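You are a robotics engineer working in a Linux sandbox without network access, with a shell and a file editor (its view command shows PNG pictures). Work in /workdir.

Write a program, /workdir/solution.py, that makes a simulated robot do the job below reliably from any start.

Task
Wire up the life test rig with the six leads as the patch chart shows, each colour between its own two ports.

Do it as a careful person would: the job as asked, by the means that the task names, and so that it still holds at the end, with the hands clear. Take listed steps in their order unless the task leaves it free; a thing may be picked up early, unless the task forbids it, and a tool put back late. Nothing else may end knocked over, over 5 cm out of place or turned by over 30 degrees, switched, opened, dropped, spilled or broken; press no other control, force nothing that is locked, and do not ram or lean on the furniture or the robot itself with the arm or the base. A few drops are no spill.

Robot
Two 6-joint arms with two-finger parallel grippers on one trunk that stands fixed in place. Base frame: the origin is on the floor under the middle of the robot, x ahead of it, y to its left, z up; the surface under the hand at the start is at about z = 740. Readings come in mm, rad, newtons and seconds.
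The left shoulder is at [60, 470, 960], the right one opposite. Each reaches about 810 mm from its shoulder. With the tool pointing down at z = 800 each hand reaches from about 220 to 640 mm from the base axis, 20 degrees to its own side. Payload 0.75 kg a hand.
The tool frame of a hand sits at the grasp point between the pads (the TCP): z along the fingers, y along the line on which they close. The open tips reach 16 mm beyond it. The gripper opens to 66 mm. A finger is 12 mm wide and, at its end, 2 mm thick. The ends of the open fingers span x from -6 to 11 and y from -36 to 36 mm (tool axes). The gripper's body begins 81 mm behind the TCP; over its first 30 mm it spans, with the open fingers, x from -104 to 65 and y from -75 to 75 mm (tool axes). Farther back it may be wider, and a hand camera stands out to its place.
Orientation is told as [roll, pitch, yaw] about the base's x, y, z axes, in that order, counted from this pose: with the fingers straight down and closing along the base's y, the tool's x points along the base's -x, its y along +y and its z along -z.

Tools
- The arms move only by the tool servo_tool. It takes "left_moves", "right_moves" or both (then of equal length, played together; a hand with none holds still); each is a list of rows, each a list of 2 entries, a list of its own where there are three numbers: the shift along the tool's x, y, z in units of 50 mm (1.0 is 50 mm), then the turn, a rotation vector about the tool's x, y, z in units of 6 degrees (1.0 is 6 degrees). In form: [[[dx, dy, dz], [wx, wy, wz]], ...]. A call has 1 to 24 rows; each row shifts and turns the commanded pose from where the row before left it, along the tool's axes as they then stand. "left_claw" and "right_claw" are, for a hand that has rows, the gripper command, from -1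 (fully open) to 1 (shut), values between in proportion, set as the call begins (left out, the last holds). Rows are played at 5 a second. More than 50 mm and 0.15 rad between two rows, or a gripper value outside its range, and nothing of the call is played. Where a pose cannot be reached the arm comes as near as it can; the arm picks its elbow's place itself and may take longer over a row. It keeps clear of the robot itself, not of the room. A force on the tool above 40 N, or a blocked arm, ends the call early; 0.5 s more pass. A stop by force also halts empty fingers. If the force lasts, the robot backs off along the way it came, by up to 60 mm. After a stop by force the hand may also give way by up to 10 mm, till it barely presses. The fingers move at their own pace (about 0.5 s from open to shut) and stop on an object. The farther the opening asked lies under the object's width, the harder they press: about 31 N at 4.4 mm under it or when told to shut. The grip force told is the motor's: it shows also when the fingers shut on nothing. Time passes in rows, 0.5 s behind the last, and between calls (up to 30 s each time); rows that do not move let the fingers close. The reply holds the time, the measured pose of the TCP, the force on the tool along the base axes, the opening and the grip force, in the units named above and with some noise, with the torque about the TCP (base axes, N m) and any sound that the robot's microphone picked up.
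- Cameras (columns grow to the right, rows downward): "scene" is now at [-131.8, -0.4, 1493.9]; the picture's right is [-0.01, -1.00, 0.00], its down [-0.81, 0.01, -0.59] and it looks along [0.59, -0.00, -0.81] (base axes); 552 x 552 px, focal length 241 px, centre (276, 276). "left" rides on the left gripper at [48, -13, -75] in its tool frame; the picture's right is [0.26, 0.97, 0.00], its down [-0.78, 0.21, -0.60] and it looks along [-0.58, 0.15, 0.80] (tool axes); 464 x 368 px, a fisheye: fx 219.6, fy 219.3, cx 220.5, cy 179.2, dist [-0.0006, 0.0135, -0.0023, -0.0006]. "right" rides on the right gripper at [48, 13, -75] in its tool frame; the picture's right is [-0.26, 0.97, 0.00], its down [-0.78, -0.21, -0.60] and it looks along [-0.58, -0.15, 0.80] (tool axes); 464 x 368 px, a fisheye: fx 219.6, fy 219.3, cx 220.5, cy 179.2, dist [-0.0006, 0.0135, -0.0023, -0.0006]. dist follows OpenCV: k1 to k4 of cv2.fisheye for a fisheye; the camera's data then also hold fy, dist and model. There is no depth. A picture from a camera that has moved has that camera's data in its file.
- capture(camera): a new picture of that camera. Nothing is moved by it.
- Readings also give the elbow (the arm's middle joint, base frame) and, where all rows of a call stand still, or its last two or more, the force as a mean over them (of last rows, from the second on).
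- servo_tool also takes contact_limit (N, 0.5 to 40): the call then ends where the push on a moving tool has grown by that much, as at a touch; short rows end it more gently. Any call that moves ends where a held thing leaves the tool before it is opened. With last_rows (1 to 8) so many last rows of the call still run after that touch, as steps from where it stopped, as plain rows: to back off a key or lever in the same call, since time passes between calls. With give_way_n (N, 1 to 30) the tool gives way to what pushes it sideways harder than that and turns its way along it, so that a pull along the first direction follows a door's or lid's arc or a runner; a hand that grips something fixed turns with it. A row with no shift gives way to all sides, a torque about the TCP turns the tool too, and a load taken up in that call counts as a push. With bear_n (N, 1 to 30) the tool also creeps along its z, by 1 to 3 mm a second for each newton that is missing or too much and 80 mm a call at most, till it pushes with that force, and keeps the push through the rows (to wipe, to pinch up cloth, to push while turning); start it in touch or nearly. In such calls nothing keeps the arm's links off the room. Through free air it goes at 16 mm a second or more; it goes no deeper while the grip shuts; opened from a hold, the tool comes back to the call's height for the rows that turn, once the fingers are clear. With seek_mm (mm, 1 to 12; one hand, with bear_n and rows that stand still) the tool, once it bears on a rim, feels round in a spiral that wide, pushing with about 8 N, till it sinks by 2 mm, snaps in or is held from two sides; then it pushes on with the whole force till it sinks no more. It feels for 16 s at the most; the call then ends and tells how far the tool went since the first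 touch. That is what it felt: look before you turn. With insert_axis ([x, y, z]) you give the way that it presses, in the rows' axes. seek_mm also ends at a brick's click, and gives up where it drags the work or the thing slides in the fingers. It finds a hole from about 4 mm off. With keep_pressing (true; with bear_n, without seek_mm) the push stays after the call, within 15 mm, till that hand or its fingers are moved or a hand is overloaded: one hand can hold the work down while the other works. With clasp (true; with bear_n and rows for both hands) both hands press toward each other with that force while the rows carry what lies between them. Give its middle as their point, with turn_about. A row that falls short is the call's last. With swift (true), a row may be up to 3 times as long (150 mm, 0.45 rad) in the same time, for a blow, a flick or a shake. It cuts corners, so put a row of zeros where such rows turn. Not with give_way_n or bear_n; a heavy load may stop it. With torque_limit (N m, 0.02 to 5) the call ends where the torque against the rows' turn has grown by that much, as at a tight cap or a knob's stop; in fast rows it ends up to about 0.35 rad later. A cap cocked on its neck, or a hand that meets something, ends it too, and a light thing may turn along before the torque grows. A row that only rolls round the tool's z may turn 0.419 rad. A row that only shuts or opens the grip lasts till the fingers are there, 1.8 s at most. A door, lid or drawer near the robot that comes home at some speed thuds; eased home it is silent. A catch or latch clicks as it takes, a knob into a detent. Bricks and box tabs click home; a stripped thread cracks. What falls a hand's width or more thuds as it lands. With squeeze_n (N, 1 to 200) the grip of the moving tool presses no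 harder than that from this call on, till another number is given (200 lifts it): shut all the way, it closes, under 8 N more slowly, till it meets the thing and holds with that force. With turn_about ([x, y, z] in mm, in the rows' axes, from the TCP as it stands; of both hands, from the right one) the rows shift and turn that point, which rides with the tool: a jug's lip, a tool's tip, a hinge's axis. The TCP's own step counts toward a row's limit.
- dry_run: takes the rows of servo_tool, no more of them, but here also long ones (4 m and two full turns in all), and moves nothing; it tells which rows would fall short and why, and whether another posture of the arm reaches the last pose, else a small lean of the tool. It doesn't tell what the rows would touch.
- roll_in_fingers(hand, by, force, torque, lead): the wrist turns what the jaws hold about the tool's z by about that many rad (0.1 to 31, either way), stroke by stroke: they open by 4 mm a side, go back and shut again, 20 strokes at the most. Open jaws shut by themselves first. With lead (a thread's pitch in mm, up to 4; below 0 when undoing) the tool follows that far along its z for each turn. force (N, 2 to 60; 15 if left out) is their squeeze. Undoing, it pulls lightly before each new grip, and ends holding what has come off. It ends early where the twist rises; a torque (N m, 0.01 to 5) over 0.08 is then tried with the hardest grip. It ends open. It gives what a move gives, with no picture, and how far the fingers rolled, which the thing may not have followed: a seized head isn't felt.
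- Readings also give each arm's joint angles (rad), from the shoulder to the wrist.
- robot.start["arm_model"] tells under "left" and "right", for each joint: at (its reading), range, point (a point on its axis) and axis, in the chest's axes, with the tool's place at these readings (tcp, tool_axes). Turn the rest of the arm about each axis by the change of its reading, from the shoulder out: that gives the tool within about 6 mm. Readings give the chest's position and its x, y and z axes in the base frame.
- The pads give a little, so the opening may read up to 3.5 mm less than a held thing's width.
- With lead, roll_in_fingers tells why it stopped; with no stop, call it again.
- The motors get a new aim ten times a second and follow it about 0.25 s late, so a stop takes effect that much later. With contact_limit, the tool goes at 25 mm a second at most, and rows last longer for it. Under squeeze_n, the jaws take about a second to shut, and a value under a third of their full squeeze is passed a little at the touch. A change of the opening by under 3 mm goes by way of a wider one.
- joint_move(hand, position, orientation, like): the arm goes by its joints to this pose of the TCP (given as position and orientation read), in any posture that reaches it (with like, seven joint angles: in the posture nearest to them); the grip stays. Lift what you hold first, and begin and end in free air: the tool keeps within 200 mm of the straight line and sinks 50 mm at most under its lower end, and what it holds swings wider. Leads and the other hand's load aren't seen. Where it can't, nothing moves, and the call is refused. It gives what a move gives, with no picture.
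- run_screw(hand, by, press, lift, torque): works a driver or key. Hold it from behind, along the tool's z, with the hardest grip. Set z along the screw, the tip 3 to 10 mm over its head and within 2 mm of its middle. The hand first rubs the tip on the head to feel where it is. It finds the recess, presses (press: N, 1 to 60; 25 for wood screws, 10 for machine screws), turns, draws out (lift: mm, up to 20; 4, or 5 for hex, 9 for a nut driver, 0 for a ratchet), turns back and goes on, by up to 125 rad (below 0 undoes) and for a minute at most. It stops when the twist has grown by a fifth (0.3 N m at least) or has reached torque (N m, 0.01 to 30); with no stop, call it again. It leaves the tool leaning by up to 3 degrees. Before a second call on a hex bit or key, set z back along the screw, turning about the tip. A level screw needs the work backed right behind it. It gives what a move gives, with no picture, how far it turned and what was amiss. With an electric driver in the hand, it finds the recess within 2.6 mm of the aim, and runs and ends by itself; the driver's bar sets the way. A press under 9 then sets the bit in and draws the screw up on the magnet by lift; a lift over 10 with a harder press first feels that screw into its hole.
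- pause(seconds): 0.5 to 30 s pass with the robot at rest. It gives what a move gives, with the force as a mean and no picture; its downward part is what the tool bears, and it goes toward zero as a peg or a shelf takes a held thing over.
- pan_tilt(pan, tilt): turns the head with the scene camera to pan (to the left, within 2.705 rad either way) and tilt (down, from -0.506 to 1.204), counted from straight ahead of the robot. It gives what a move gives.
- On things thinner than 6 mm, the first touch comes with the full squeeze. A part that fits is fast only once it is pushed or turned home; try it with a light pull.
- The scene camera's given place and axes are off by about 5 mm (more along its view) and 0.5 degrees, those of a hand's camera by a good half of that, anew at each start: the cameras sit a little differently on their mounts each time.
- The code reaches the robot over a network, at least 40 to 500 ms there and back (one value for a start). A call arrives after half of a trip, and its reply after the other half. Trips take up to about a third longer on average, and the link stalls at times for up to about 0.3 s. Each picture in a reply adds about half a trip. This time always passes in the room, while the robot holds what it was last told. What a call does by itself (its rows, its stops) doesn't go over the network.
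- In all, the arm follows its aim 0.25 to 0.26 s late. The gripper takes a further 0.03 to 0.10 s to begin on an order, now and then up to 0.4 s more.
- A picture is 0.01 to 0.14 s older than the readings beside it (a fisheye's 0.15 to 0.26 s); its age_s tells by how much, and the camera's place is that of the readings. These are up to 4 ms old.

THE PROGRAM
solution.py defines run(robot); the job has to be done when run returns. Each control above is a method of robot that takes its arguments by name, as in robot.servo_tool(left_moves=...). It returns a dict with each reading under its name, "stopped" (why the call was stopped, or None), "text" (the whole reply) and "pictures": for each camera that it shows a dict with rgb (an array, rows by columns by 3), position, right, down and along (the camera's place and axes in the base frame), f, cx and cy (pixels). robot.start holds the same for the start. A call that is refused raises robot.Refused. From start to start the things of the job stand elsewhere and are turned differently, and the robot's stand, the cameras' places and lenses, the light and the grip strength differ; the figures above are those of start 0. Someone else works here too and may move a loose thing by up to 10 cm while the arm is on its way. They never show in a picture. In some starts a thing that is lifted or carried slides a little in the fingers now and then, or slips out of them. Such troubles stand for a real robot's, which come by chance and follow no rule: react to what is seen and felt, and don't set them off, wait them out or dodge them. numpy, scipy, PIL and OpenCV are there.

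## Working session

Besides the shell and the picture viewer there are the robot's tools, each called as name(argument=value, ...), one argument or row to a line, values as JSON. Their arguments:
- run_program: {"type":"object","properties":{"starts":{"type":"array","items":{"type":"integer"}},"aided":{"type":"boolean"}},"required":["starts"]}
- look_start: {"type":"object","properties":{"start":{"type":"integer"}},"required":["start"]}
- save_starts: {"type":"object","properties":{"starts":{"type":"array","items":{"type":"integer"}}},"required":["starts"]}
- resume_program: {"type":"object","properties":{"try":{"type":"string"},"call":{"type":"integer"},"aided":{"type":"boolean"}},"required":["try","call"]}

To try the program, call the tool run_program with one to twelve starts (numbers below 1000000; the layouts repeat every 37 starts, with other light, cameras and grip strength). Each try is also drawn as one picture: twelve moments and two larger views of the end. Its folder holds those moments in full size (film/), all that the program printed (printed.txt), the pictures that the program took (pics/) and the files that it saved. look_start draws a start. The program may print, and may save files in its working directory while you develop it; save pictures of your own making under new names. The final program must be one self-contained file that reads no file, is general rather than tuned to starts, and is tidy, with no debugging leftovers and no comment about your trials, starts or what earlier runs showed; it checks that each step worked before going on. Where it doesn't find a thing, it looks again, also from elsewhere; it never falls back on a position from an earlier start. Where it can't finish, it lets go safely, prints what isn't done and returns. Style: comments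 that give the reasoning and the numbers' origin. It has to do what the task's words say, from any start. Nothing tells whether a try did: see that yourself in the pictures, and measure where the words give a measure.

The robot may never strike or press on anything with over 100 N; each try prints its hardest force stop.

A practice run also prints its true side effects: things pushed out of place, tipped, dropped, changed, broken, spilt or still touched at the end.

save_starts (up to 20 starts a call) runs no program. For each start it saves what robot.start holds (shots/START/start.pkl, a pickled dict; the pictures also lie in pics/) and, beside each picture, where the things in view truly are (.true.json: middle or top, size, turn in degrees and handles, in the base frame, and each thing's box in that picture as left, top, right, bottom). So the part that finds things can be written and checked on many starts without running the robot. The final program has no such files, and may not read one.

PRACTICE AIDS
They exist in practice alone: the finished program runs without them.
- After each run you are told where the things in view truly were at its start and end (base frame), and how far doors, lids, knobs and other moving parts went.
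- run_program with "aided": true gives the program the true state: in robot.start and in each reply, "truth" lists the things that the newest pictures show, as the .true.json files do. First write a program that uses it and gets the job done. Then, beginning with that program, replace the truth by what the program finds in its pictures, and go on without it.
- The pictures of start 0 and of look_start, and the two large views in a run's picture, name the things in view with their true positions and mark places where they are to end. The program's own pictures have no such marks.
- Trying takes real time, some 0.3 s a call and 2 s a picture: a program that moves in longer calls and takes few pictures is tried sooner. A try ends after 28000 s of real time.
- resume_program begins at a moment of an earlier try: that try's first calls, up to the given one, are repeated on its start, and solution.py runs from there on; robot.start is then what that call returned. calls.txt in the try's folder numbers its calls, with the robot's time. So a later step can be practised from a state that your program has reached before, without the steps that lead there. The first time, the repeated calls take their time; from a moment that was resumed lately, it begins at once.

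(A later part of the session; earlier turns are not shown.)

```bash
cd /workdir && cat src/c_box.py src/e_plug.py src/f_chart.py
```

```text
class Box:
    """One of the three units. Its own axes: x to the back, y to the left, origin mid-panel."""

    def __init__(self, name, size, pitch, row, ports, ink):
        self.name, self.size, self.ink = name, np.array(size, float), ink
        middle = (len(ports) - 1) / 2
        self.ports = {p: np.array([row, (middle - i) * pitch, 0.0]) for i, p in enumerate(ports)}
        self.pose = np.zeros(3)  # x, y and yaw
        # A mark is a word, a port or a display: letters under 2.5 mm apart run together.
        words = cv2.dilate((ink > 0.5).astype(np.uint8), np.ones((1, int(2.5 * INK_SCALE)), np.uint8))
        self.marks = []
        for x, y, w, h, _ in cv2.connectedComponentsWithStats(words)[2][1:]:
            centre = (np.array(ink.shape) / 2 - [y + h / 2, x + w / 2]) / INK_SCALE
            self.marks.append((np.r_[centre, 0.0], np.array([h + 5 * INK_SCALE, w + 2.5 * INK_SCALE, 0]) / 2 / INK_SCALE))

    @property
    def top(self):
        return TABLE + self.size[2]

    def to_base(self, points, pose=None):
        x, y, yaw = self.pose if pose is None else pose
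        return np.asarray(points) @ rot_z(yaw).T + [x, y, self.top]

    def to_own(self, points):
        return (np.asarray(points) - [*self.pose[:2], self.top]) @ rot_z(self.pose[2])

    def port(self, name):
        return self.to_base(self.ports[name])

    def distance(self, points):
        """How far points lie outside the box's outline, seen from above (negative inside)."""
        over = np.abs(self.to_own(points)[..., :2]) - self.size[:2] / 2
        return norm(np.maximum(over, 0), axis=-1) + np.minimum(over.max(-1), 0)

    def ink_at(self, own):
        place = (np.array(self.ink.shape) - 1) / 2 - own[..., :2] * INK_SCALE
        return cv2.remap(self.ink, place[..., ::-1].astype(np.float32), None, cv2.INTER_LINEAR)


def vertex(a, b, c):
    return float(np.clip((a - c) / (2 * (a - 2 * b + c) - 1e-9), -0.5, 0.5))


def peak_of(score, y, x):
    """The place of a local maximum, to a fraction of a pixel."""
    return np.array([x + vertex(*score[y, x - 1:x + 2]), y + vertex(*score[y - 1:y + 2, x])])


RING = np.array([[a, b, 0] for a in (-1, 0, 1) for b in (-1, 0, 1) if a or b], float)


def match_marks(view, boxes, reach, keep=1):
    """Look for each mark within `reach` pixels of where this view should show it.

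    Gives (box, the mark's place on it, pixel, correlation), for up to `keep` places a mark.
    A mark that a finger, a lead or a plug covers correlates badly and drops out.
    """
    border = reach + 2
    grey = cv2.copyMakeBorder(cv2.GaussianBlur(view.grey(), (0, 0), 0.6), *[border] * 4, cv2.BORDER_REPLICATE)
    found = []
    for box in boxes:
        if view.position[2] < box.top + 15:
            continue
        for centre, half in box.marks:
            outline = view.pixels(box.to_base(centre + RING * half))
            if not view.shows(outline, 1).all() or min(cv2.minAreaRect(outline.astype(np.float32))[1]) < 4.5:
                continue
            (x0, y0), (x1, y1) = np.floor(outline.min(0)).astype(int), np.ceil(outline.max(0)).astype(int) + 1
            fine = 2 if (x1 - x0) * (y1 - y0) > 900 else 4
            grid = np.meshgrid(*[(np.arange(a * fine, b * fine) + 0.5) / fine - 0.5 for a, b in ((x0, x1), (y0, y1))])
            own = box.to_own(view.on_level(np.stack(grid, -1), box.top))
            inside = np.all(np.abs(own - centre)[..., :2] < half[:2], -1).astype(np.float32)
            patch, mask = (cv2.resize(a, (x1 - x0, y1 - y0), interpolation=cv2.INTER_AREA)
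                           for a in (box.ink_at(own) * inside, inside))
            patch = 1 - cv2.GaussianBlur(patch, (0, 0), 0.85, borderType=cv2.BORDER_CONSTANT)
            area = grey[y0 + 1:y1 + 2 * border - 1, x0 + 1:x1 + 2 * border - 1]
            score = cv2.matchTemplate(area, patch, cv2.TM_CCOEFF_NORMED, mask=(mask > 0.7).astype(np.float32))
            score = np.nan_to_num(score, nan=0, posinf=0, neginf=0)
            tops = (score == cv2.dilate(score, np.ones((5, 5)))) & (score > 0.62) & (score < 1.001)
            places = sorted(np.argwhere(tops[1:-1, 1:-1]) + 1, key=lambda p: -score[p[0], p[1]])
            for y, x in places[:keep]:
                pixel = view.pixels(box.to_base(centre)) + peak_of(score, y, x) - (reach + 1)
                found.append((box, centre, pixel, float(score[y, x])))
    return found


def pixel_error(correlation):
    """A clean match is good to a quarter pixel; a partly covered one to about one."""
    return 0.2 + 3.0 * (1 - np.asarray(correlation))


def solve(residuals, spread, start=None, rounds=8, scale=2.0):
    """Least squares with a Gaussian prior round zero, in which outliers count less and less.

    `residuals` gives one row per observation, in units of its error; `spread` holds the
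    prior's standard deviations.
    """
    spread = np.asarray(spread, float)
    x = np.zeros(len(spread)) if start is None else np.array(start, float) / spread
    for k in range(rounds):
        r = residuals(x * spread)
        jac = np.stack([(residuals((x + 1e-3 * e) * spread) - r) / 1e-3 for e in np.eye(len(x))], -1)
        width = scale * max(1, 2 ** (rounds - 4 - k))
        weight = 1 / (1 + (r * r).mean(1) / width ** 2)
        info = np.einsum("n,nki,nkj->ij", weight, jac, jac) + np.eye(len(x))
        x = x - np.linalg.solve(info, np.einsum("n,nki,nk->i", weight, jac, r) + x)
    return x * spread


def common_turn(view, found, tolerance):
    """The turn of the camera that most matches agree on, tried from pairs of them."""
    want = unit(np.array([b.to_base(c) for b, c, _, _ in found]) - view.position)
    seen = view.rays([f[2] for f in found])
    mark = np.unique(want.round(6), axis=0, return_inverse=True)[1].ravel()
    worth = np.array([f[3] for f in found]) - 0.5
    best, answer = 0, None
    pairs = np.argwhere(np.triu((np.abs(np.arccos(np.clip(want @ want.T, -1, 1)) - np.arccos(np.clip(seen @ seen.T, -1, 1)))
                                 < tolerance) & (want @ want.T < np.cos(0.12))))
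    for pair in sorted(pairs, key=lambda p: -worth[p].sum())[:600]:
        u, _, vt = np.linalg.svd(want[pair].T @ seen[pair])
        turn = u @ np.diag([1, 1, np.linalg.det(u @ vt)]) @ vt
        fit = worth * np.maximum(0, 1 - (norm(seen @ turn.T - want, axis=1) / tolerance) ** 2)
        total = ndimage.maximum(fit, mark, np.unique(mark)).sum()
        if total > best and np.trace(turn) > 1 + 2 * np.cos(0.3):
            best, answer = total, (vector_of(turn), [f for f, w in zip(found, fit) if w > 0])
    return answer


def view_change(view, found, shift, turn, start=None, trust=None):
    """The change of a view's pose that brings these matches into place; `shift` and `turn` tell how far
    off it may be. With `trust`, marks on other boxes than that one count less, because the boxes' places
    are known less well than their print."""
    points, pixels = np.array([b.to_base(c) for b, c, _, _ in found]), np.array([f[2] for f in found])
    error = np.array([[pixel_error(f[3]) + 0.4 * (trust is not None and f[0] is not trust)] for f in found])
    return solve(lambda change: (view.moved(change).pixels(points) - pixels) / error, np.repeat([shift, turn], 3), start)


def locate(view, boxes, shift, turn, trust=None):
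    """Correct a view's pose by the print on the boxes. Gives the corrected view and the matches that
    bear it out, or None."""
    reach = int(view.focal[0] * (2.5 * turn + 2 * shift / 120)) + 3
    found = match_marks(view, boxes, min(reach, 60), keep=3)
    agreed = common_turn(view, found, 0.02 + shift / 400) if len(found) > 2 else None
    if agreed is None:
        return None
    change, found = np.r_[0, 0, 0, agreed[0]], agreed[1]
    for reach in (7, 3, 2, 0):
        if len(found) < 3:
            return None
        change = view_change(view, found, shift, turn, change, trust)
        if reach:
            found = match_marks(view.moved(change), boxes, reach)
    view = view.moved(change)
    found = [f for f in found if norm(view.pixels(f[0].to_base(f[1])) - f[2]) < 1.5]
    return (view, found) if len(found) >= 4 else None


def level_grid(centre, half, z, step):
    """Points of a level rectangle, laid out as a map: x up, y to the left."""
    xs, ys = (c + np.arange(h, -h - 1e-6, -step) for c, h in zip(centre, half))
    return np.stack(np.broadcast_arrays(xs[:, None], ys[None, :], float(z)), -1)


def spot_box(view, box, around=(520, 0, 0), reach=(200, 380, 0.6), step=2.5):
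    """Find a box's panel in a picture of the head camera, within `reach` of a pose. Gives the correlation and the pose."""
    grid = level_grid(around[:2], np.add(reach[:2], step * (box.size[1] / 2 // step + 12)), box.top, step)
    seen = np.log(view.sample(view.grey(), grid) + 10)
    # Only the print is compared, not the light that falls on it.
    seen = seen - cv2.GaussianBlur(seen, (0, 0), 12 / step)
    best = (-1.0, None)
    patch = level_grid((0, 0), [step * (box.size[1] / 2 // step + 12)] * 2, 0, step / 4)
    for yaw in around[2] + np.arange(-reach[2], reach[2] + 0.01, 0.03):
        own = patch @ rot_z(yaw)
        over = (np.abs(own[..., :2]) - box.size[:2] / 2).max(-1)
        # Ink gives back about a fifth of the panel's light, what lies round it about half; the
        # camera's pixels are about 4 mm wide there.
        light = np.where(over < 0, 1 - 0.8 * box.ink_at(own), 0.5).astype(np.float32)
        light = np.log(cv2.GaussianBlur(light, (0, 0), 2.6 * 4 / step)[::4, ::4])
        light, mask = light - cv2.GaussianBlur(light, (0, 0), 12 / step), (over < 3)[::4, ::4].astype(np.float32)
        score = np.nan_to_num(cv2.matchTemplate(seen, light, cv2.TM_CCOEFF_NORMED, mask=mask), nan=0, posinf=0, neginf=0)
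        y, x = np.unravel_index(score.argmax(), score.shape)
        if best[0] < score[y, x] < 1:
            best = (float(score[y, x]), np.r_[grid[y + len(light) // 2, x + len(light) // 2, :2], yaw])
    return best
# ---------------------------------------------------------------------------
# Plugs lying about. Measured in close pictures: a pin of 14 x 4 mm, a body of
# 30 x 13 x 13 mm and a tail of 10 mm, on a cable 4 mm thick.
# ---------------------------------------------------------------------------
PIN, BODY, THICK = 14.0, 30.0, 13.0
# log(red / green) and log(blue / green) of each plastic against the mat. Shade leaves them alone.
HUES = {"red": (1.1, 0.0), "yellow": (0.3, -0.95), "blue": (-0.45, 0.75), "green": (-0.65, -0.3), "grey": (0.13, 0.08)}


class Plug:
    """A plug lying flat: the middle of its body and the direction of its pin."""

    def __init__(self, colour, place, angle, score):
        self.colour, self.place, self.angle, self.score = colour, np.array(place, float), angle, score

    @property
    def tip(self):
        return self.shifted(BODY / 2 + PIN, 0).place

    def shifted(self, ahead, left):
        return Plug(self.colour, self.place + rot_z(self.angle) @ [ahead, left, 0], self.angle, self.score)


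def colour_evidence(rgb, seen, step, pixel):
    """For each lead's colour, a map of how much a level view looks like it (0 to 1)."""
    light = np.log(cv2.GaussianBlur(rgb, (0, 0), 0.6) + 6)
    hue = light[..., [0, 2]] - light[..., 1:2]
    hue -= np.median(hue[seen], axis=0)
    maps = {}
    for colour, direction in HUES.items():
        size, (u, v) = norm(direction), unit(np.array(direction))
        maps[colour] = np.clip((hue @ [u, v] - 1.2 * np.abs(hue @ [-v, u]) - min(0.04, 0.12 * size)) / (0.85 * size), 0, 1)
    # White and black share the hue of grey, and are lighter and no lighter than the mat round them.
    plain = maps.pop("grey") * np.clip(1.3 - 3 * np.max(list(maps.values()), axis=0), 0, 1)
    grey = light.mean(2)
    grey = np.where(seen, grey, np.median(grey[seen]))
    grey = (grey - cv2.medianBlur((grey * 45).astype(np.uint8), 2 * int(22 / step) + 1) / 45).astype(np.float32)
    maps["white"] = np.clip((grey - 0.05) / 0.7, 0, 1) * np.minimum(2 * plain, 1)
    # The cameras' sharpening draws a dark line, two pixels wide, round light things.
    halo = cv2.dilate(cv2.GaussianBlur(grey, (0, 0), 2.5 / step), np.ones([2 * int(2.5 * pixel / step) + 1] * 2))
    maps["black"] = plain * np.clip(0.6 - 3 * grey, 0, 1) * np.clip(2.2 - 3 * halo, 0, 1)
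    return {colour: (m * seen).astype(np.float32) for colour, m in maps.items()}


def plug_pattern(angle, step, blur, colour):
    """Maps centred on a plug's body: its shape, the part that counts, and the room before its pin."""
    own = level_grid((0, 0), [step * (44 // step)] * 2, 0, step / 2) @ rot_z(angle)
    s, t = own[..., 0], np.abs(own[..., 1])
    behind = -s - BODY / 2
    shape = (np.abs(s) < BODY / 2) & (t < THICK / 2 + 0.5) | (behind > 0) & (t < np.maximum(4 - 0.15 * behind, 2))
    # The steel pin has the hue of the white and black plugs.
    shape = shape + {"white": 0.5, "black": 0.3}.get(colour, 0) * ((s > BODY / 2) & (s < BODY / 2 + PIN) & (t < 2))
    shape = cv2.GaussianBlur(shape.astype(np.float32), (0, 0), 2 * blur / step)
    maps = shape, (s > -40) & (s < 34) & (t < 13 + blur), (s > 28) & (s < 42) & (t < 5)
    return [m[::2, ::2].ravel().astype(np.float32) for m in maps]


class Ground:
    """A level patch of a picture, as a map of the leads' colours. `cover` hides parts of it."""

    def __init__(self, view, centre, half, cover, level=TABLE):
        z = level + THICK / 2
        self.pixel = norm(np.r_[centre[:2], z] - view.position) / view.focal[0]
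        self.step = float(np.clip(0.7 * self.pixel, 1.0, 2.2))
        self.grid = level_grid(centre[:2], np.add(half, 44), z, self.step)
        self.seen = view.shows(view.pixels(self.grid), 2)
        coarse = self.grid[1::2, 1::2]
        # The camera's place is known to about 3 mm.
        hidden = np.any([solid.hides(view.position, coarse, 3.0) for solid in cover], axis=0).astype(np.uint8)
        self.seen &= cv2.resize(hidden, self.seen.shape[::-1], interpolation=cv2.INTER_NEAREST) == 0
        self.seen[0, 0] = True
        self.evidence = colour_evidence(view.sample(view.rgb, self.grid).astype(np.float32), self.seen, self.step, self.pixel)

    def at(self, image, points):
        cells = (self.grid[0, 0, :2] - np.asarray(points)[..., :2]) / self.step
        return ndimage.map_coordinates(image, np.moveaxis(cells, -1, 0), order=1, mode="nearest")

    def clutter(self, points, blur, but=None):
        """How much of the ground round these points is covered by leads."""
        leads = np.max([m for colour, m in self.evidence.items() if colour != but], axis=0)
        return self.at(cv2.GaussianBlur(np.clip(2 * leads - 0.3, 0, 1), (0, 0), blur / self.step), points)

    def plugs(self, colour):
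        """The plugs of a colour that lie here, the likeliest first."""
        evidence, step = self.evidence[colour], self.step
        angles = np.arange(0, 2 * np.pi, rad(10))
        shape, mask, room = np.stack([plug_pattern(a, step, 0.5 + 0.55 * self.pixel, colour) for a in angles], -1)
        edge = int(44 // step)
        windows = [np.lib.stride_tricks.sliding_window_view(m, [2 * edge + 1] * 2) for m in (evidence, self.seen.astype(np.float32))]
        places = np.argwhere(cv2.GaussianBlur(evidence, (0, 0), 4 / step)[edge:-edge, edge:-edge] > 0.2)
        scores = np.zeros((len(angles), *evidence.shape), np.float32)
        for part in np.array_split(places, len(places) // 500 + 1):
            e, v = (w[part[:, 0], part[:, 1]].reshape(len(part), len(mask)) for w in windows)
            # Correlation over the seen part only. A match counts less if it is faint, if it is half
            # hidden, or if it goes on beyond the pin, as a cable or a crack does.
            count, sum_e, sum_s = v @ mask + 1, e @ mask, v @ (shape * mask)
            together = e @ (shape * mask) - sum_e * sum_s / count
            spread_e = np.maximum(e ** 2 @ mask - sum_e ** 2 / count, 0) + 0.002 * count
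            spread_s = np.maximum(v @ (shape ** 2 * mask) - sum_s ** 2 / count, 1)
            strength = np.maximum(together / spread_s, 1e-3)
            shown = np.minimum(sum_s / (shape * mask).sum(0), count / mask.sum(0) + 0.2)
            goes_on = e @ room / (v @ room + 1) / strength
            scores[:, part[:, 0] + edge, part[:, 1] + edge] = (
                together / np.sqrt(spread_e * spread_s) * np.minimum(strength / 0.45, 1) ** 0.5
                * np.minimum(shown + 0.1, 1) * np.clip(1.05 - 0.6 * goes_on, 0.7, 1)).T
        best, found = scores.max(0), []
        for y, x in np.argwhere((best == cv2.dilate(best, np.ones([2 * int(9 / step) + 1] * 2))) & (best > 0.45)):
            k = scores[:, y, x].argmax()
            around = scores[np.arange(k - 1, k + 2) % len(angles), y - 1:y + 2, x - 1:x + 2].max(axis=(1, 2))
            angle = angles[k] + rad(10) * vertex(*around)
            place = self.grid[0, 0] - step * np.r_[peak_of(best, y, x)[::-1], 0]
            found.append(Plug(colour, place, wrap(angle), float(best[y, x])))
        found.sort(key=lambda plug: -plug.score)
        # A weaker match that overlaps a plug is that plug's tail or pin.
        return [p for i, p in enumerate(found) if not any(
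            np.all(np.abs((p.place - o.place) @ rot_z(o.angle))[:2] < [32, 10]) for o in found[:i])]


def front_edge(view, start):
    """Where the bench's dark rim, or the robot's stand before it, ends the ground in front of x = start."""
    grid = level_grid((start - 160, 0), (160, 250), TABLE, 4.0)
    rows = np.median(view.sample(view.grey(), grid), axis=1)
    dark = np.flatnonzero(rows[4:] < 0.72 * rows[:-4])
    return grid[dark[0] + 3 if len(dark) else 20, 0, 0]
# ---------------------------------------------------------------------------
# The patch chart: an A3 sheet that leans back by 30 degrees. On it, u runs to
# the left from the middle and v up from the lower edge. Each row holds a bar in
# the lead's colour and, for each end, a stripe in the box's colour and a dark
# label with the port's name.
# ---------------------------------------------------------------------------
SHEET, LEAN = np.array([420.0, 297.0]), rad(30)
ROWS = 242.0 - 43 * np.arange(6)
LABELS, LABEL_SIZE, STRIPES = (66.0, -176.0), np.array([50.0, 31.0]), (200.0, -42.0)
# log(red, green, blue) of the bars against the paper.
BARS = {"red": (-0.3, -1.2, -1.2), "green": (-1.0, -0.4, -0.85), "blue": (-1.1, -0.75, -0.25),
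        "yellow": (0.0, -0.1, -0.75), "black": (-1.5, -1.5, -1.5), "white": (0.05, 0.05, 0.05)}
# How much a box's stripe darkens the paper's red and blue.
STRIPE_SHADE = {"battery": (-0.3, -0.3), "sample": (-0.1, -0.25), "counter": (-0.75, -0.5)}


def sheet_grid(centre, half, step):
    """Places (u, v) of a rectangle on the sheet, laid out as one reads it."""
    return np.stack(np.meshgrid(*[c + np.arange(h, -h - 1e-6, -step) for c, h in zip(centre, half)]), -1)


def on_sheet(pose, places):
    axes = rot_z(pose[2]) @ rot_y(LEAN)
    return places @ axes[:, 1:].T + [pose[0], pose[1], TABLE]


def chart_pattern(view, step=5.0):
    """The picture and the sheet's layout, both with even light taken out, and the layout's places."""
    grey = np.log(view.grey() + 10)
    places = sheet_grid((0, 160), (230, 155), step)
    u, v = places[..., 0], places[..., 1]
    label = (np.abs(u[..., None] - LABELS).min(-1) < LABEL_SIZE[0] / 2) & (np.abs(v[..., None] - ROWS).min(-1) < LABEL_SIZE[1] / 2)
    title = (np.abs(u - 5) < 195) & (np.abs(v - 283) < 11)
    pattern = ((np.abs(u) < SHEET[0] / 2) & (v < SHEET[1] + 5)) - label * 1.0 - title * 0.4
    pattern = cv2.GaussianBlur(pattern.astype(np.float32), (0, 0), 0.7)
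    return cv2.GaussianBlur(grey, (0, 0), 0.7) - cv2.GaussianBlur(grey, (0, 0), 8), pattern - cv2.GaussianBlur(pattern, (0, 0), 32 / step), places


def spot_chart(view, behind, step=5.0):
    """Find the chart by the pattern of its labels. Gives the correlation and (x, y, yaw) of its foot."""
    grey, pattern, places = chart_pattern(view, step)
    band, best = sheet_grid((0, 160), (630, 155), step), (-1.0, None)
    for x, yaw in itertools.product(behind[0] + np.arange(0, 260, 12), np.arange(-0.35, 0.36, 0.05)):
        pose = np.array([x, behind[1], yaw])
        score = cv2.matchTemplate(view.sample(grey, on_sheet(pose, band)), pattern, cv2.TM_CCOEFF_NORMED)[0]
        if score.max() > best[0]:
            best = (score.max(), pose + (400 - step * score.argmax()) * heading(yaw + np.pi / 2))
    fit = minimize(lambda p: -np.corrcoef(view.sample(grey, on_sheet(p, places)).ravel(), pattern.ravel())[0, 1], best[1],
                   method="Nelder-Mead", options={"initial_simplex": best[1] + np.r_[np.zeros((1, 3)), np.diag([5, 4, 0.02])], "maxfev": 120})
    return -fit.fun, fit.x


def label_of(box, port, blur):
    """How a port's label should look, a pixel to the mm: the panel's word, as large as fits."""
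    centre, half = min(box.marks, key=lambda mark: norm(mark[0] - box.ports[port] - [-22, 0, 0]))
    word = box.ink_at(centre + level_grid((0, 0), half[:2], 0, 0.25))
    x, y, w, h = cv2.boundingRect((word > 0.5).astype(np.uint8))
    scale = min(43 / w, 22 / h)
    move = np.array([[scale, 0, 24.5 - scale * (x + w / 2 - 0.5)], [0, scale, 15 - scale * (y + h / 2 - 0.5)]])
    label = cv2.warpAffine(cv2.GaussianBlur(word, (0, 0), 0.5 / scale), move, (50, 31))
    return cv2.GaussianBlur(np.pad(label, 8, constant_values=1), (0, 0), blur)[10:-10, 10:-10]


def chart_evidence(view, pose, boxes):
    """How well each row's bar fits each colour, and each end's label and stripe each port."""
    light = np.log(view.rgb.astype(np.float32) + 8)

    def patch(centre, half):
        return view.sample(light, on_sheet(pose, sheet_grid(centre, half, 1.0)))

    def shade(centre, half, beside):
        return np.mean(patch(centre, half), (0, 1)) - np.median(patch(np.add(centre, beside), half), (0, 1))

    bars = np.array([shade((0, v), (25, 3), (0, 21)) for v in ROWS])
    colours = -norm(bars[:, None] - np.array(list(BARS.values())), axis=2)
    pixel = norm(on_sheet(pose, SHEET * [0, 0.5]) - view.position) / view.focal[0]
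    labels = [[label_of(box, port, k * pixel) for k in (0.45, 0.7)] for box in boxes for port in box.ports]
    shades = np.array([STRIPE_SHADE[box.name] for box in boxes for _ in box.ports])
    ports = []
    for v, (u, stripe) in itertools.product(ROWS, zip(LABELS, STRIPES)):
        seen = np.exp(patch((u, v), LABEL_SIZE / 2 + 4).mean(2))
        words = [max(cv2.matchTemplate(seen, t, cv2.TM_CCOEFF_NORMED).max() for t in pair) for pair in labels]
        ports.append(words - 0.3 * norm(shade((stripe, v + 12), (1, 2), (-25, 0))[[0, 2]] - shades, axis=1))
    return colours, np.array(ports)


def best_match(scores):
    """The best one-to-one matching of rows to columns, and its lead over the next best."""
    rows, columns = linear_sum_assignment(scores, maximize=True)
    others = []
    for cell in zip(rows, columns):
        barred = scores.copy()
        barred[cell] = -1e3
        others.append(barred[linear_sum_assignment(barred, maximize=True)].sum())
    return columns, scores[rows, columns].sum() - max(others)
```

```bash
cd /workdir && cat rep.py lg.py sh.py t_stg.py t_smoke.py; ls runs | tail -30
```

```text
import sys,glob,re
for d in sorted(glob.glob(f'/workdir/runs/{int(sys.argv[1]):03d}_*'),key=lambda s:int(s.split('start')[-1])):
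    if len(sys.argv)>2 and d.split('start')[-1] not in sys.argv[2:]: continue
    out=d.split('start')[-1]+':'; n=''
    for l in open(d+'/log.txt'):
        w=l.split()
        if l.startswith('    #'): n=w[0]
        if l.startswith('plan'): out+=f' |{n} {w[1][:3]} {w[4][0]}{w[5][:3]} '+w[6][0].upper()+('' if l.strip().endswith('None') else 'stage')
        elif l.startswith('TROUBLE'): out+=f' !!{n} '+l[8:48].strip()+'!!'
        elif l.startswith(('CRASH','END','NOTE','CAP','SHAKE','AUDIT')) or re.match(r'\w*Error',l): out+=' '+l.strip()[:70]
        elif l.startswith('PECK'): out+=f' ok({float(w[-1]):.0f})' if w[2]=='True' else f' x{float(w[3]):.0f}'
        elif 'swept' in l: out+=' sw'
        elif 'STOP' in l: out+=' STOP'+w[0]
    print(out)
import sys,glob,re
# lg.py RUN_START from to [all]: log lines between call numbers
r,s=sys.argv[1].split('_'); a,b=int(sys.argv[2]),int(sys.argv[3]); n=0
for l in open(f'/workdir/runs/{int(r):03d}_start{s}/log.txt'):
    m=re.match(r'    #(\d+)',l)
    if m: n=int(m[1])
    if a<=n<=b and (len(sys.argv)>4 or ' n=' not in l or 'STOP' in l or 'heard' in l): print(l.rstrip()[:200])
import sys,glob,pickle,cv2,numpy as np
from sheet import sheet
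def rundir(r):
    if '_' in r: a,b=r.split('_'); return f'/workdir/runs/{int(a):03d}_start{b}'
    return glob.glob(f'/workdir/runs/{int(r):03d}_*')[0]
def pics(r):
    out=[]; f=open((r if r.startswith(('/','runs')) else rundir(r))+'/pics.pkl','rb')
    while True:
        try: out.append(pickle.load(f))
        except Exception: return out
def dec(p): p=dict(p); p['rgb']=cv2.imdecode(p['rgb'],1); return p
if __name__=='__main__':
    from lib0 import project
    sc=float(sys.argv[1]); cols=int(sys.argv[2]); ims=[]
    for a in sys.argv[3:]:
        if '_' in a: P=pics(a); r=a; continue
        for i in (range(*map(int,a.split(':'))) if ':' in a else [int(a)]):
            if i>=len(P): break
            p=dec(P[i]); im=p['rgb']
            if p['cam']=='scene':
                c=project(p,[400,50,780]).astype(int); im=cv2.resize(im[c[1]-95:c[1]+55,c[0]-95-30:c[0]+95+30],(464,int(464*150/250)),interpolation=cv2.INTER_CUBIC)
            else: im=im[::-1,::-1]
            im=cv2.resize(im,None,fx=sc,fy=sc,interpolation=cv2.INTER_CUBIC)
            cv2.putText(im,f"{r} {i%len(P)} {p['cam'][0]} {p['tag']}",(5,14),0,0.5,(255,255,0),2); ims.append(im)
    sheet(ims,cols)
from pk import *
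# top views of what staging left: the inspect picture after each staging
run,kind=sys.argv[1],sys.argv[2]; ims=[]
for d in sorted(glob.glob(f'runs/{int(run):03d}_*')):
    r=run+'_'+d.split('start')[1]; P=pics(r); want=None
    for l in open(d+'/log.txt'):
        w=l.replace('(',' ').replace(')',' ').replace('[',' ').split()
        if l.startswith('plan'):
            free=not any(f for f,s in zip(P[k]['filled'],['green','red','yellow','blue','white','green','red','black','black','white','yellow','blue']) if s==w[1])
            want=None if w[-1]=='None' or free!=(kind=='free') else (np.array(w[11:14],float),w[6][0],float(w[10]))
        if l.startswith('TROUBLE'): want=None
        m=re.match(r'    #(\d+) pic (\d+) \w+ ?(\w*)',l)
        if m:
            k=int(m[2])
            if want and m[3]=='inspect':
                p=dec(P[k]); v=View(p,*p['view']); x,y,a=want[0]
                g=level_grid((-45,0),(110,80),746,1.15)@rot_z(a).T+[x,y,0]
                im=v.sample(p['rgb'],g).copy(); cv2.circle(im,(69,56),3,(255,0,255),-1); cv2.putText(im,f"{r[3:]} {k} {want[1]} {want[2]}",(2,11),0,0.4,(0,255,255),1); ims.append(im); want=None
print(len(ims)); sheet(ims[int(sys.argv[3]):][:50],10)
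from fake import *
from sh import pics,dec,sheet
import time,sys,dev
class LL:
    def say(s,*a):
        if V or a[0]=='hang' and H: print('   ',*map(fmt,a))
    def keep(s): pass
V='v' in sys.argv; H='h' in sys.argv
dev.L=LL(); ims=[]
COL=dict(red=(255,0,0),green=(0,255,0),blue=(60,120,255),yellow=(255,255,0),white=(255,255,255),black=(0,0,0))
for s in map(int,sys.argv[1].split(',')):
    cell=cell_from(sorted(glob.glob(f'runs/028_start{s}/state*.pkl'),key=lambda f:int(f.split('state')[-1][:-4]))[0],s-37); job=Job(cell); cell.link.capture=lambda c:None
    P=[p for p in pics(f'28_{s}') if p['cam']=='scene']; v=View(dec(P[1])).moved(cell.head_shift)
    job.ground=Ground(v,(450,30),(260,600),cell.bench.solids); done=[]
    g=level_grid((450,30),(270,620),TABLE+5,1.8); im=np.ascontiguousarray(cv2.remap(v.rgb,v.pixels(g).astype(np.float32),None,cv2.INTER_CUBIC))
    px=lambda p:(int((650-p[1])/1.8),int((720-p[0])/1.8))
    def arrow(p,a,c,t=2): cv2.arrowedLine(im,px(p-20*heading(a)),px(p+25*heading(a)),COL[c],t)
    for col in job.order():
        t=time.process_time(); c0=cell.link.readings['clock']; out=f'{s} {col}'
        pl=job.ground.plugs(col)[:2]; job.tried=[]
        try:
          for step in range(5):
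            if not job.sockets(col,False): break
            (socket,taker),*later=job.course(col)
            plan=job.plan(pl,job.ground,taker)
            if not plan: out+=' NONE'; break
            plug,grasp,laid=plan
            cell.travel(grasp.arm,grasp.joints(plug,HOVER),opening=JAWS); job.touch_down(grasp,plug); grasp.arm.play([grasp.arm.aim],opening=0); cell.held=grasp
            grip=grasp.grip(plug,*grasp.arm.pose())
            if laid:
                c=''
                if not job.sockets(col,True):
                    c,e=job.trails(col,grasp.arm,plug.place,laid.place[None],np.array([laid.angle])); c='%.0f'%c[0]
                    cv2.polylines(im,[np.array([px(e[0]),px(laid.shifted(-STRAIGHT,0).place),px(laid.place)])],False,COL[col],1); cv2.circle(im,px(e[0]),4,COL[col],1)
                job.lay(laid); pl=[laid]; out+=f' | {grasp.arm.side[0]} t{grasp.turn:.0f} {grasp.tilt:.1f} lay {fmt(laid.place[:2])} {laid.angle:.1f} {c}'; arrow(laid.place,laid.angle,col,1); continue
            ins=Insertion(cell,taker,socket,grip); ins.sight=lambda:None; ins.measure=lambda *a:None; ins.standing=lambda:0
            if later:
                place,landing=job.landing_for_port(col,taker,plug.place,socket,later[0][1]); via=job.paying_out(plug.place,landing,socket.place,ins.posture)
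                pl=[Plug(col,place,bearing(landing-socket.place),1)]; arrow(place,pl[0].angle,col); out+=f' land d{norm((place-socket.place)[:2]):.0f}'
            else: via=job.overhead(job.sockets(col,True)[0],socket.place,55)
            miss=sum(taker.passing(taker.q,p) is None for p in via)
            ins.approach(via); ins.release(); out+=f' | {taker.side[0]} {socket.box.name[0]}{socket.name} b{len(ins.beside())}'+(f' miss{miss}' if miss else '')
        except Trouble as e: out+=f' TROUBLE {e}'; job.let_go(col)
        job.ground.evidence[col]*=0
        print(out,'cpu %.1f sim %.0f'%(time.process_time()-t,cell.link.readings['clock']-c0),flush=True)
    ims.append(im)
sheet(ims,2)
025_start2
025_start3
025_start4
025_start5
025_start6
025_start7
025_start8
025_start9
026_start1
026_start10
026_start11
026_start3
026_start7
027_start1
027_start12
027_start7
027_start9
028_start37
028_start38
028_start39
028_start40
028_start41
028_start42
028_start43
028_start44
028_start45
028_start46
028_start47
028_start48
029_start37
```

```bash
cd /workdir && sed -i 's/^SHEET, LEAN = /SHEET, SHEET_LEAN = /; s/rot_z(pose\[2\]) @ rot_y(LEAN)/rot_z(pose[2]) @ rot_y(SHEET_LEAN)/' src/f_chart.py && grep -n "LEAN" src/f_chart.py && cat > dups.py <<'EOF'
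import ast,glob,collections
seen=collections.defaultdict(list)
for f in sorted(glob.glob('/workdir/src/*.py')):
    for n in ast.parse(open(f).read()).body:
        if isinstance(n,(ast.FunctionDef,ast.ClassDef)): seen[n.name].append(f)
        if isinstance(n,ast.ClassDef):
            for m in n.body:
                if isinstance(m,ast.FunctionDef): seen[n.name+'.'+m.name].append(f)
        if isinstance(n,ast.Assign):
            for t in ast.walk(n.targets[0]):
                if isinstance(t,ast.Name): seen[t.id].append(f)
print({k:v for k,v in seen.items() if len(v)>1})
EOF
python dups.py; python -c "import pyflakes" ; time python t_smoke.py 39
```

```text
7:SHEET, SHEET_LEAN = np.array([420.0, 297.0]), rad(30)
23:    axes = rot_z(pose[2]) @ rot_y(SHEET_LEAN)
{}
39 black | r t3 -0.4 lay (268 146) 1.6 44 land d318 | l bNEG b1 | l cCOM b1 cpu 4.0 sim 68
39 white land d296 | r c1 b1 | r sC b1 cpu 2.1 sim 36
39 yellow | l t0 0.2 lay (288 -94) -1.6 65 | r t0 0.2 lay (268 -234) -2.4 177 land d281 | r c2 b1 | r sA b1 cpu 8.4 sim 82
39 blue | l t3 -0.6 lay (328 -174) -1.0 48 land d280 | r c3 b1 | r sB b1 cpu 6.8 sim 72
39 red land d278 | l bPOS b1 | l sFEED b1 cpu 3.3 sim 38
39 green | r t0 0.2 lay (268 -74) -2.9 141 | l t0 -0.2 lay (348 386) 1.3 36 land d274 | l bEARTH b1 | l sEARTH b1 cpu 10.3 sim 84Traceback (most recent call last):
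  File "<string>", line 1, in <module>
    import pyflakes
ModuleNotFoundError: No module named 'pyflakes'

real	0m37.331s
user	0m36.236s
sys	0m0.383s
```

run_program(
  starts=[39,41,44,45],
  aided=true,
)

```text
start 39: the program ran to its end; ended at 179 s after 90 calls; force stops 0; side effects: lt black lead b is still touched; picture: runs/030_start39/film.png
truly, at the start (base frame, mm): red lead middle [364.0, 365.0, 743.0]; red plug middle [239.0, 336.0, 746.0], turned -69.0 degrees; red plug middle [253.0, 301.0, 746.0], turned -69.0 degrees; green lead middle [491.0, -403.0, 743.0]; green plug middle [377.0, -344.0, 746.0], turned -109.0 degrees; green plug middle [365.0, -380.0, 746.0], turned -109.0 degrees; black lead middle [420.0, -149.0, 743.0]; black plug middle [293.0, -131.0, 746.0], turned -90.0 degrees; black plug middle [294.0, -169.0, 746.0], turned -90.0 degrees; yellow lead middle [496.0, 557.0, 743.0]; yellow plug middle [373.0, 519.0, 746.0], turned -64.0 degrees; yellow plug middle [389.0, 485.0, 746.0], turned -64.0 degrees; blue lead middle [480.0, 246.0, 743.0]; blue plug middle [361.0, 272.0, 746.0], turned -105.0 degrees; blue plug middle [351.0, 236.0, 746.0], turned -105.0 degrees; white lead middle [544.0, -321.0, 743.0]
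truly, at the end (base frame, mm): red lead middle [364.0, 365.0, 743.0]; red plug middle [239.0, 336.0, 746.0], turned -69.0 degrees; red plug middle [253.0, 301.0, 746.0], turned -69.0 degrees; green lead middle [491.0, -403.0, 743.0]; green plug middle [377.0, -344.0, 746.0], turned -109.0 degrees; green plug middle [365.0, -380.0, 746.0], turned -109.0 degrees; black lead middle [540.0, 207.0, 817.0]; black plug middle [500.0, 400.0, 749.0], turned 100.0 degrees; black plug middle [497.0, 95.0, 827.0], turned -88.0 degrees; yellow lead middle [496.0, 557.0, 743.0]; yellow plug middle [373.0, 519.0, 746.0], turned -64.0 degrees; yellow plug middle [389.0, 485.0, 746.0], turned -64.0 degrees; blue lead middle [480.0, 246.0, 743.0]; blue plug middle [361.0, 272.0, 746.0], turned -105.0 degrees; blue plug middle [351.0, 236.0, 746.0], turned -105.0 degrees; white lead middle [544.0, -321.0, 743.0]
filled 0

start 41: the program ran to its end; ended at 221 s after 112 calls; force stops 0; side effects: lt black lead b is still touched; picture: runs/030_start41/film.png
truly, at the start (base frame, mm): red lead middle [377.0, 360.0, 743.0]; red plug middle [249.0, 349.0, 746.0], turned -76.0 degrees; red plug middle [258.0, 312.0, 746.0], turned -76.0 degrees; green lead middle [407.0, -409.0, 743.0]; green plug middle [283.0, -380.0, 746.0], turned -95.0 degrees; green plug middle [280.0, -418.0, 746.0], turned -95.0 degrees; black lead middle [370.0, -126.0, 743.0]; black plug middle [248.0, -111.0, 746.0], turned -53.0 degrees; black plug middle [271.0, -141.0, 746.0], turned -53.0 degrees; yellow lead middle [358.0, 492.0, 743.0]; yellow plug middle [230.0, 488.0, 746.0], turned -80.0 degrees; yellow plug middle [237.0, 450.0, 746.0], turned -80.0 degrees; blue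 lead middle [549.0, 244.0, 743.0]; blue plug middle [425.0, 276.0, 746.0], turned -96.0 degrees; blue plug middle [421.0, 239.0, 746.0], turned -96.0 degrees; white lead middle [451.0, -323.0, 743.0]
truly, at the end (base frame, mm): red lead middle [377.0, 359.0, 743.0]; red plug middle [249.0, 349.0, 746.0], turned -76.0 degrees; red plug middle [257.0, 312.0, 746.0], turned -76.0 degrees; green lead middle [407.0, -409.0, 743.0]; green plug middle [283.0, -380.0, 746.0], turned -95.0 degrees; green plug middle [280.0, -418.0, 746.0], turned -95.0 degrees; black lead middle [534.0, 156.0, 817.0]; black plug middle [440.0, 317.0, 746.0], turned -91.0 degrees; black plug middle [516.0, 56.0, 827.0], turned -78.0 degrees; yellow lead middle [358.0, 492.0, 743.0]; yellow plug middle [230.0, 488.0, 746.0], turned -80.0 degrees; yellow plug middle [237.0, 450.0, 746.0], turned -80.0 degrees; blue lead middle [549.0, 244.0, 743.0]; blue plug middle [425.0, 276.0, 746.0], turned -96.0 degrees; blue plug middle [421.0, 239.0, 746.0], turned -96.0 degrees; white lead middle [451.0, -320.0, 743.0]
filled 0

start 44: the program ran to its end; ended at 228 s after 108 calls; force stops 0; side effects: lt black lead a is still touched; lt black lead a does not stay where it was left; picture: runs/030_start44/film.png
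truly, at the start (base frame, mm): red lead middle [329.0, 236.0, 743.0]; red plug middle [208.0, 277.0, 746.0], turned -100.0 degrees; red plug middle [201.0, 239.0, 746.0], turned -99.0 degrees; green lead middle [428.0, -469.0, 743.0]; green plug middle [310.0, -418.0, 746.0], turned -105.0 degrees; green plug middle [300.0, -454.0, 746.0], turned -105.0 degrees; black lead middle [438.0, -228.0, 743.0]; black plug middle [307.0, -231.0, 746.0], turned -64.0 degrees; black plug middle [324.0, -265.0, 746.0], turned -64.0 degrees; yellow lead middle [486.0, 361.0, 743.0]; yellow plug middle [371.0, 417.0, 746.0], turned -108.0 degrees; yellow plug middle [359.0, 381.0, 746.0], turned -108.0 degrees; blue lead middle [350.0, 178.0, 744.0]; blue plug middle [219.0, 154.0, 746.0], turned -75.0 degrees; blue plug middle [239.0, 130.0, 746.0], turned -81.0 degrees; white lead middle [464.0, -370.0, 743.0]
truly, at the end (base frame, mm): red lead middle [330.0, 236.0, 743.0]; green lead middle [428.0, -469.0, 743.0]; green plug middle [310.0, -418.0, 746.0], turned -105.0 degrees; green plug middle [300.0, -454.0, 746.0], turned -105.0 degrees; black lead middle [504.0, 124.0, 799.0]; black plug middle [478.0, 31.0, 834.0], turned -83.0 degrees; black plug middle [364.0, 219.0, 752.0], turned 44.0 degrees; yellow lead middle [486.0, 361.0, 743.0]; yellow plug middle [371.0, 417.0, 746.0], turned -108.0 degrees; yellow plug middle [359.0, 381.0, 746.0], turned -108.0 degrees; blue lead middle [350.0, 179.0, 744.0]; blue plug middle [239.0, 130.0, 746.0], turned -81.0 degrees; white lead middle [464.0, -370.0, 743.0]; white plug middle [343.0, -329.0, 746.0], turned -100.0 degrees; white plug middle [336.0, -367.0, 746.0], turned -100.0 degrees; battery box middle [478.0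, 87.0, 770.0], turned -83.0 degrees
filled 0

start 45: the program ran to its end; ended at 212 s after 105 calls; force stops 0; side effects: lt black lead b is still touched; lt black lead b does not stay where it was left; picture: runs/030_start45/film.png
truly, at the start (base frame, mm): red lead middle [464.0, 416.0, 743.0]; red plug middle [338.0, 438.0, 746.0], turned -91.0 degrees; red plug middle [337.0, 400.0, 746.0], turned -91.0 degrees; green lead middle [556.0, -358.0, 743.0]; green plug middle [436.0, -312.0, 746.0], turned -102.0 degrees; green plug middle [428.0, -349.0, 746.0], turned -102.0 degrees; black lead middle [479.0, -158.0, 743.0]; black plug middle [376.0, -82.0, 746.0], turned -93.0 degrees; black plug middle [374.0, -120.0, 746.0], turned -93.0 degrees; yellow lead middle [490.0, 525.0, 743.0]; yellow plug middle [362.0, 516.0, 746.0], turned -77.0 degrees; yellow plug middle [371.0, 479.0, 746.0], turned -77.0 degrees; blue lead middle [390.0, 257.0, 743.0]; blue plug middle [283.0, 328.0, 746.0], turned -115.0 degrees; blue plug middle [267.0, 294.0, 746.0], turned -115.0 degrees; white lead middle [397.0, -183.0, 743.0]
truly, at the end (base frame, mm): red lead middle [464.0, 416.0, 743.0]; red plug middle [338.0, 438.0, 746.0], turned -91.0 degrees; red plug middle [337.0, 400.0, 746.0], turned -91.0 degrees; green lead middle [556.0, -358.0, 743.0]; green plug middle [436.0, -312.0, 746.0], turned -102.0 degrees; green plug middle [428.0, -349.0, 746.0], turned -102.0 degrees; black lead middle [499.0, 196.0, 816.0]; black plug middle [367.0, 324.0, 749.0], turned 46.0 degrees; black plug middle [508.0, 120.0, 836.0], turned -93.0 degrees; yellow lead middle [490.0, 525.0, 743.0]; yellow plug middle [362.0, 516.0, 746.0], turned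 -77.0 degrees; yellow plug middle [371.0, 479.0, 746.0], turned -77.0 degrees; blue lead middle [391.0, 259.0, 743.0]; blue plug middle [283.0, 328.0, 746.0], turned -115.0 degrees; blue plug middle [267.0, 294.0, 746.0], turned -111.0 degrees; white lead middle [395.0, -167.0, 743.0]
filled 0
```

```bash
cd /workdir; for s in 39 41 44 45; do tail -25 runs/030_start$s/log.txt | cut -c1-200; done
```

```text
  miss (-2.38 -11.5) -0.00
CRASH Traceback (most recent call last):
  File "/workdir/dev.py", line 74, in go
    (todo or Job.work)(Job(cell))
    ~~~~~~~~~~~~~~~~~~^^^^^^^^^^^
  File "/workdir/src/k_job.py", line 441, in work
    self.wire(colour)
    ~~~~~~~~~^^^^^^^^
  File "/workdir/src/k_job.py", line 432, in wire
    hint = self.advance(colour, hint)
  File "/workdir/src/k_job.py", line 421, in advance
    insertion.run()
    ~~~~~~~~~~~~~^^
  File "/workdir/src/j_insert.py", line 274, in run
    depth, trust = self.peck(guess), (trust or 3) - 1
                   ~~~~~~~~~^^^^^^^
  File "/workdir/src/j_insert.py", line 255, in peck
    self.line_up(self.goal - guess.best())
    ~~~~~~~~~~~~^^^^^^^^^^^^^^^^^^^^^^^^^^
  File "/workdir/src/j_insert.py", line 165, in line_up
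    lift = [arm.aim + SHOULDER * (first - arm.aim)] * (self.depth() > -3)
           ~~~~~~~~~~~~~~~~~~~~~~~~~~~~~~~~~~~~~~~~~^~~~~~~~~~~~~~~~~~~~~
TypeError: can't multiply sequence by non-int of type 'numpy.bool'

END 0 t 178.50 cpu 29.67
  miss (0.95 -10.8) -0.00
CRASH Traceback (most recent call last):
  File "/workdir/dev.py", line 74, in go
    (todo or Job.work)(Job(cell))
    ~~~~~~~~~~~~~~~~~~^^^^^^^^^^^
  File "/workdir/src/k_job.py", line 441, in work
    self.wire(colour)
    ~~~~~~~~~^^^^^^^^
  File "/workdir/src/k_job.py", line 432, in wire
    hint = self.advance(colour, hint)
  File "/workdir/src/k_job.py", line 421, in advance
    insertion.run()
    ~~~~~~~~~~~~~^^
  File "/workdir/src/j_insert.py", line 274, in run
    depth, trust = self.peck(guess), (trust or 3) - 1
                   ~~~~~~~~~^^^^^^^
  File "/workdir/src/j_insert.py", line 255, in peck
    self.line_up(self.goal - guess.best())
    ~~~~~~~~~~~~^^^^^^^^^^^^^^^^^^^^^^^^^^
  File "/workdir/src/j_insert.py", line 165, in line_up
    lift = [arm.aim + SHOULDER * (first - arm.aim)] * (self.depth() > -3)
           ~~~~~~~~~~~~~~~~~~~~~~~~~~~~~~~~~~~~~~~~~^~~~~~~~~~~~~~~~~~~~~
TypeError: can't multiply sequence by non-int of type 'numpy.bool'

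END 0 t 221.10 cpu 33.36
  miss (3.8 3.5) 8.12
CRASH Traceback (most recent call last):
  File "/workdir/dev.py", line 74, in go
    (todo or Job.work)(Job(cell))
    ~~~~~~~~~~~~~~~~~~^^^^^^^^^^^
  File "/workdir/src/k_job.py", line 441, in work
    self.wire(colour)
    ~~~~~~~~~^^^^^^^^
  File "/workdir/src/k_job.py", line 432, in wire
    hint = self.advance(colour, hint)
  File "/workdir/src/k_job.py", line 421, in advance
    insertion.run()
    ~~~~~~~~~~~~~^^
  File "/workdir/src/j_insert.py", line 271, in run
    if not trust and not self.feel():
                         ~~~~~~~~~^^
  File "/workdir/src/j_insert.py", line 130, in feel
    self.line_up(place, 2.5)
    ~~~~~~~~~~~~^^^^^^^^^^^^
  File "/workdir/src/j_insert.py", line 165, in line_up
    lift = [arm.aim + SHOULDER * (first - arm.aim)] * (self.depth() > -3)
           ~~~~~~~~~~~~~~~~~~~~~~~~~~~~~~~~~~~~~~~~~^~~~~~~~~~~~~~~~~~~~~
TypeError: can't multiply sequence by non-int of type 'numpy.bool'

END 0 t 227.30 cpu 33.21
  miss (-2.80 1.71) 9.98
CRASH Traceback (most recent call last):
  File "/workdir/dev.py", line 74, in go
    (todo or Job.work)(Job(cell))
    ~~~~~~~~~~~~~~~~~~^^^^^^^^^^^
  File "/workdir/src/k_job.py", line 441, in work
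    self.wire(colour)
    ~~~~~~~~~^^^^^^^^
  File "/workdir/src/k_job.py", line 432, in wire
    hint = self.advance(colour, hint)
  File "/workdir/src/k_job.py", line 421, in advance
    insertion.run()
    ~~~~~~~~~~~~~^^
  File "/workdir/src/j_insert.py", line 271, in run
    if not trust and not self.feel():
                         ~~~~~~~~~^^
  File "/workdir/src/j_insert.py", line 130, in feel
    self.line_up(place, 2.5)
    ~~~~~~~~~~~~^^^^^^^^^^^^
  File "/workdir/src/j_insert.py", line 165, in line_up
    lift = [arm.aim + SHOULDER * (first - arm.aim)] * (self.depth() > -3)
           ~~~~~~~~~~~~~~~~~~~~~~~~~~~~~~~~~~~~~~~~~^~~~~~~~~~~~~~~~~~~~~
TypeError: can't multiply sequence by non-int of type 'numpy.bool'

END 0 t 212.00 cpu 32.47
```

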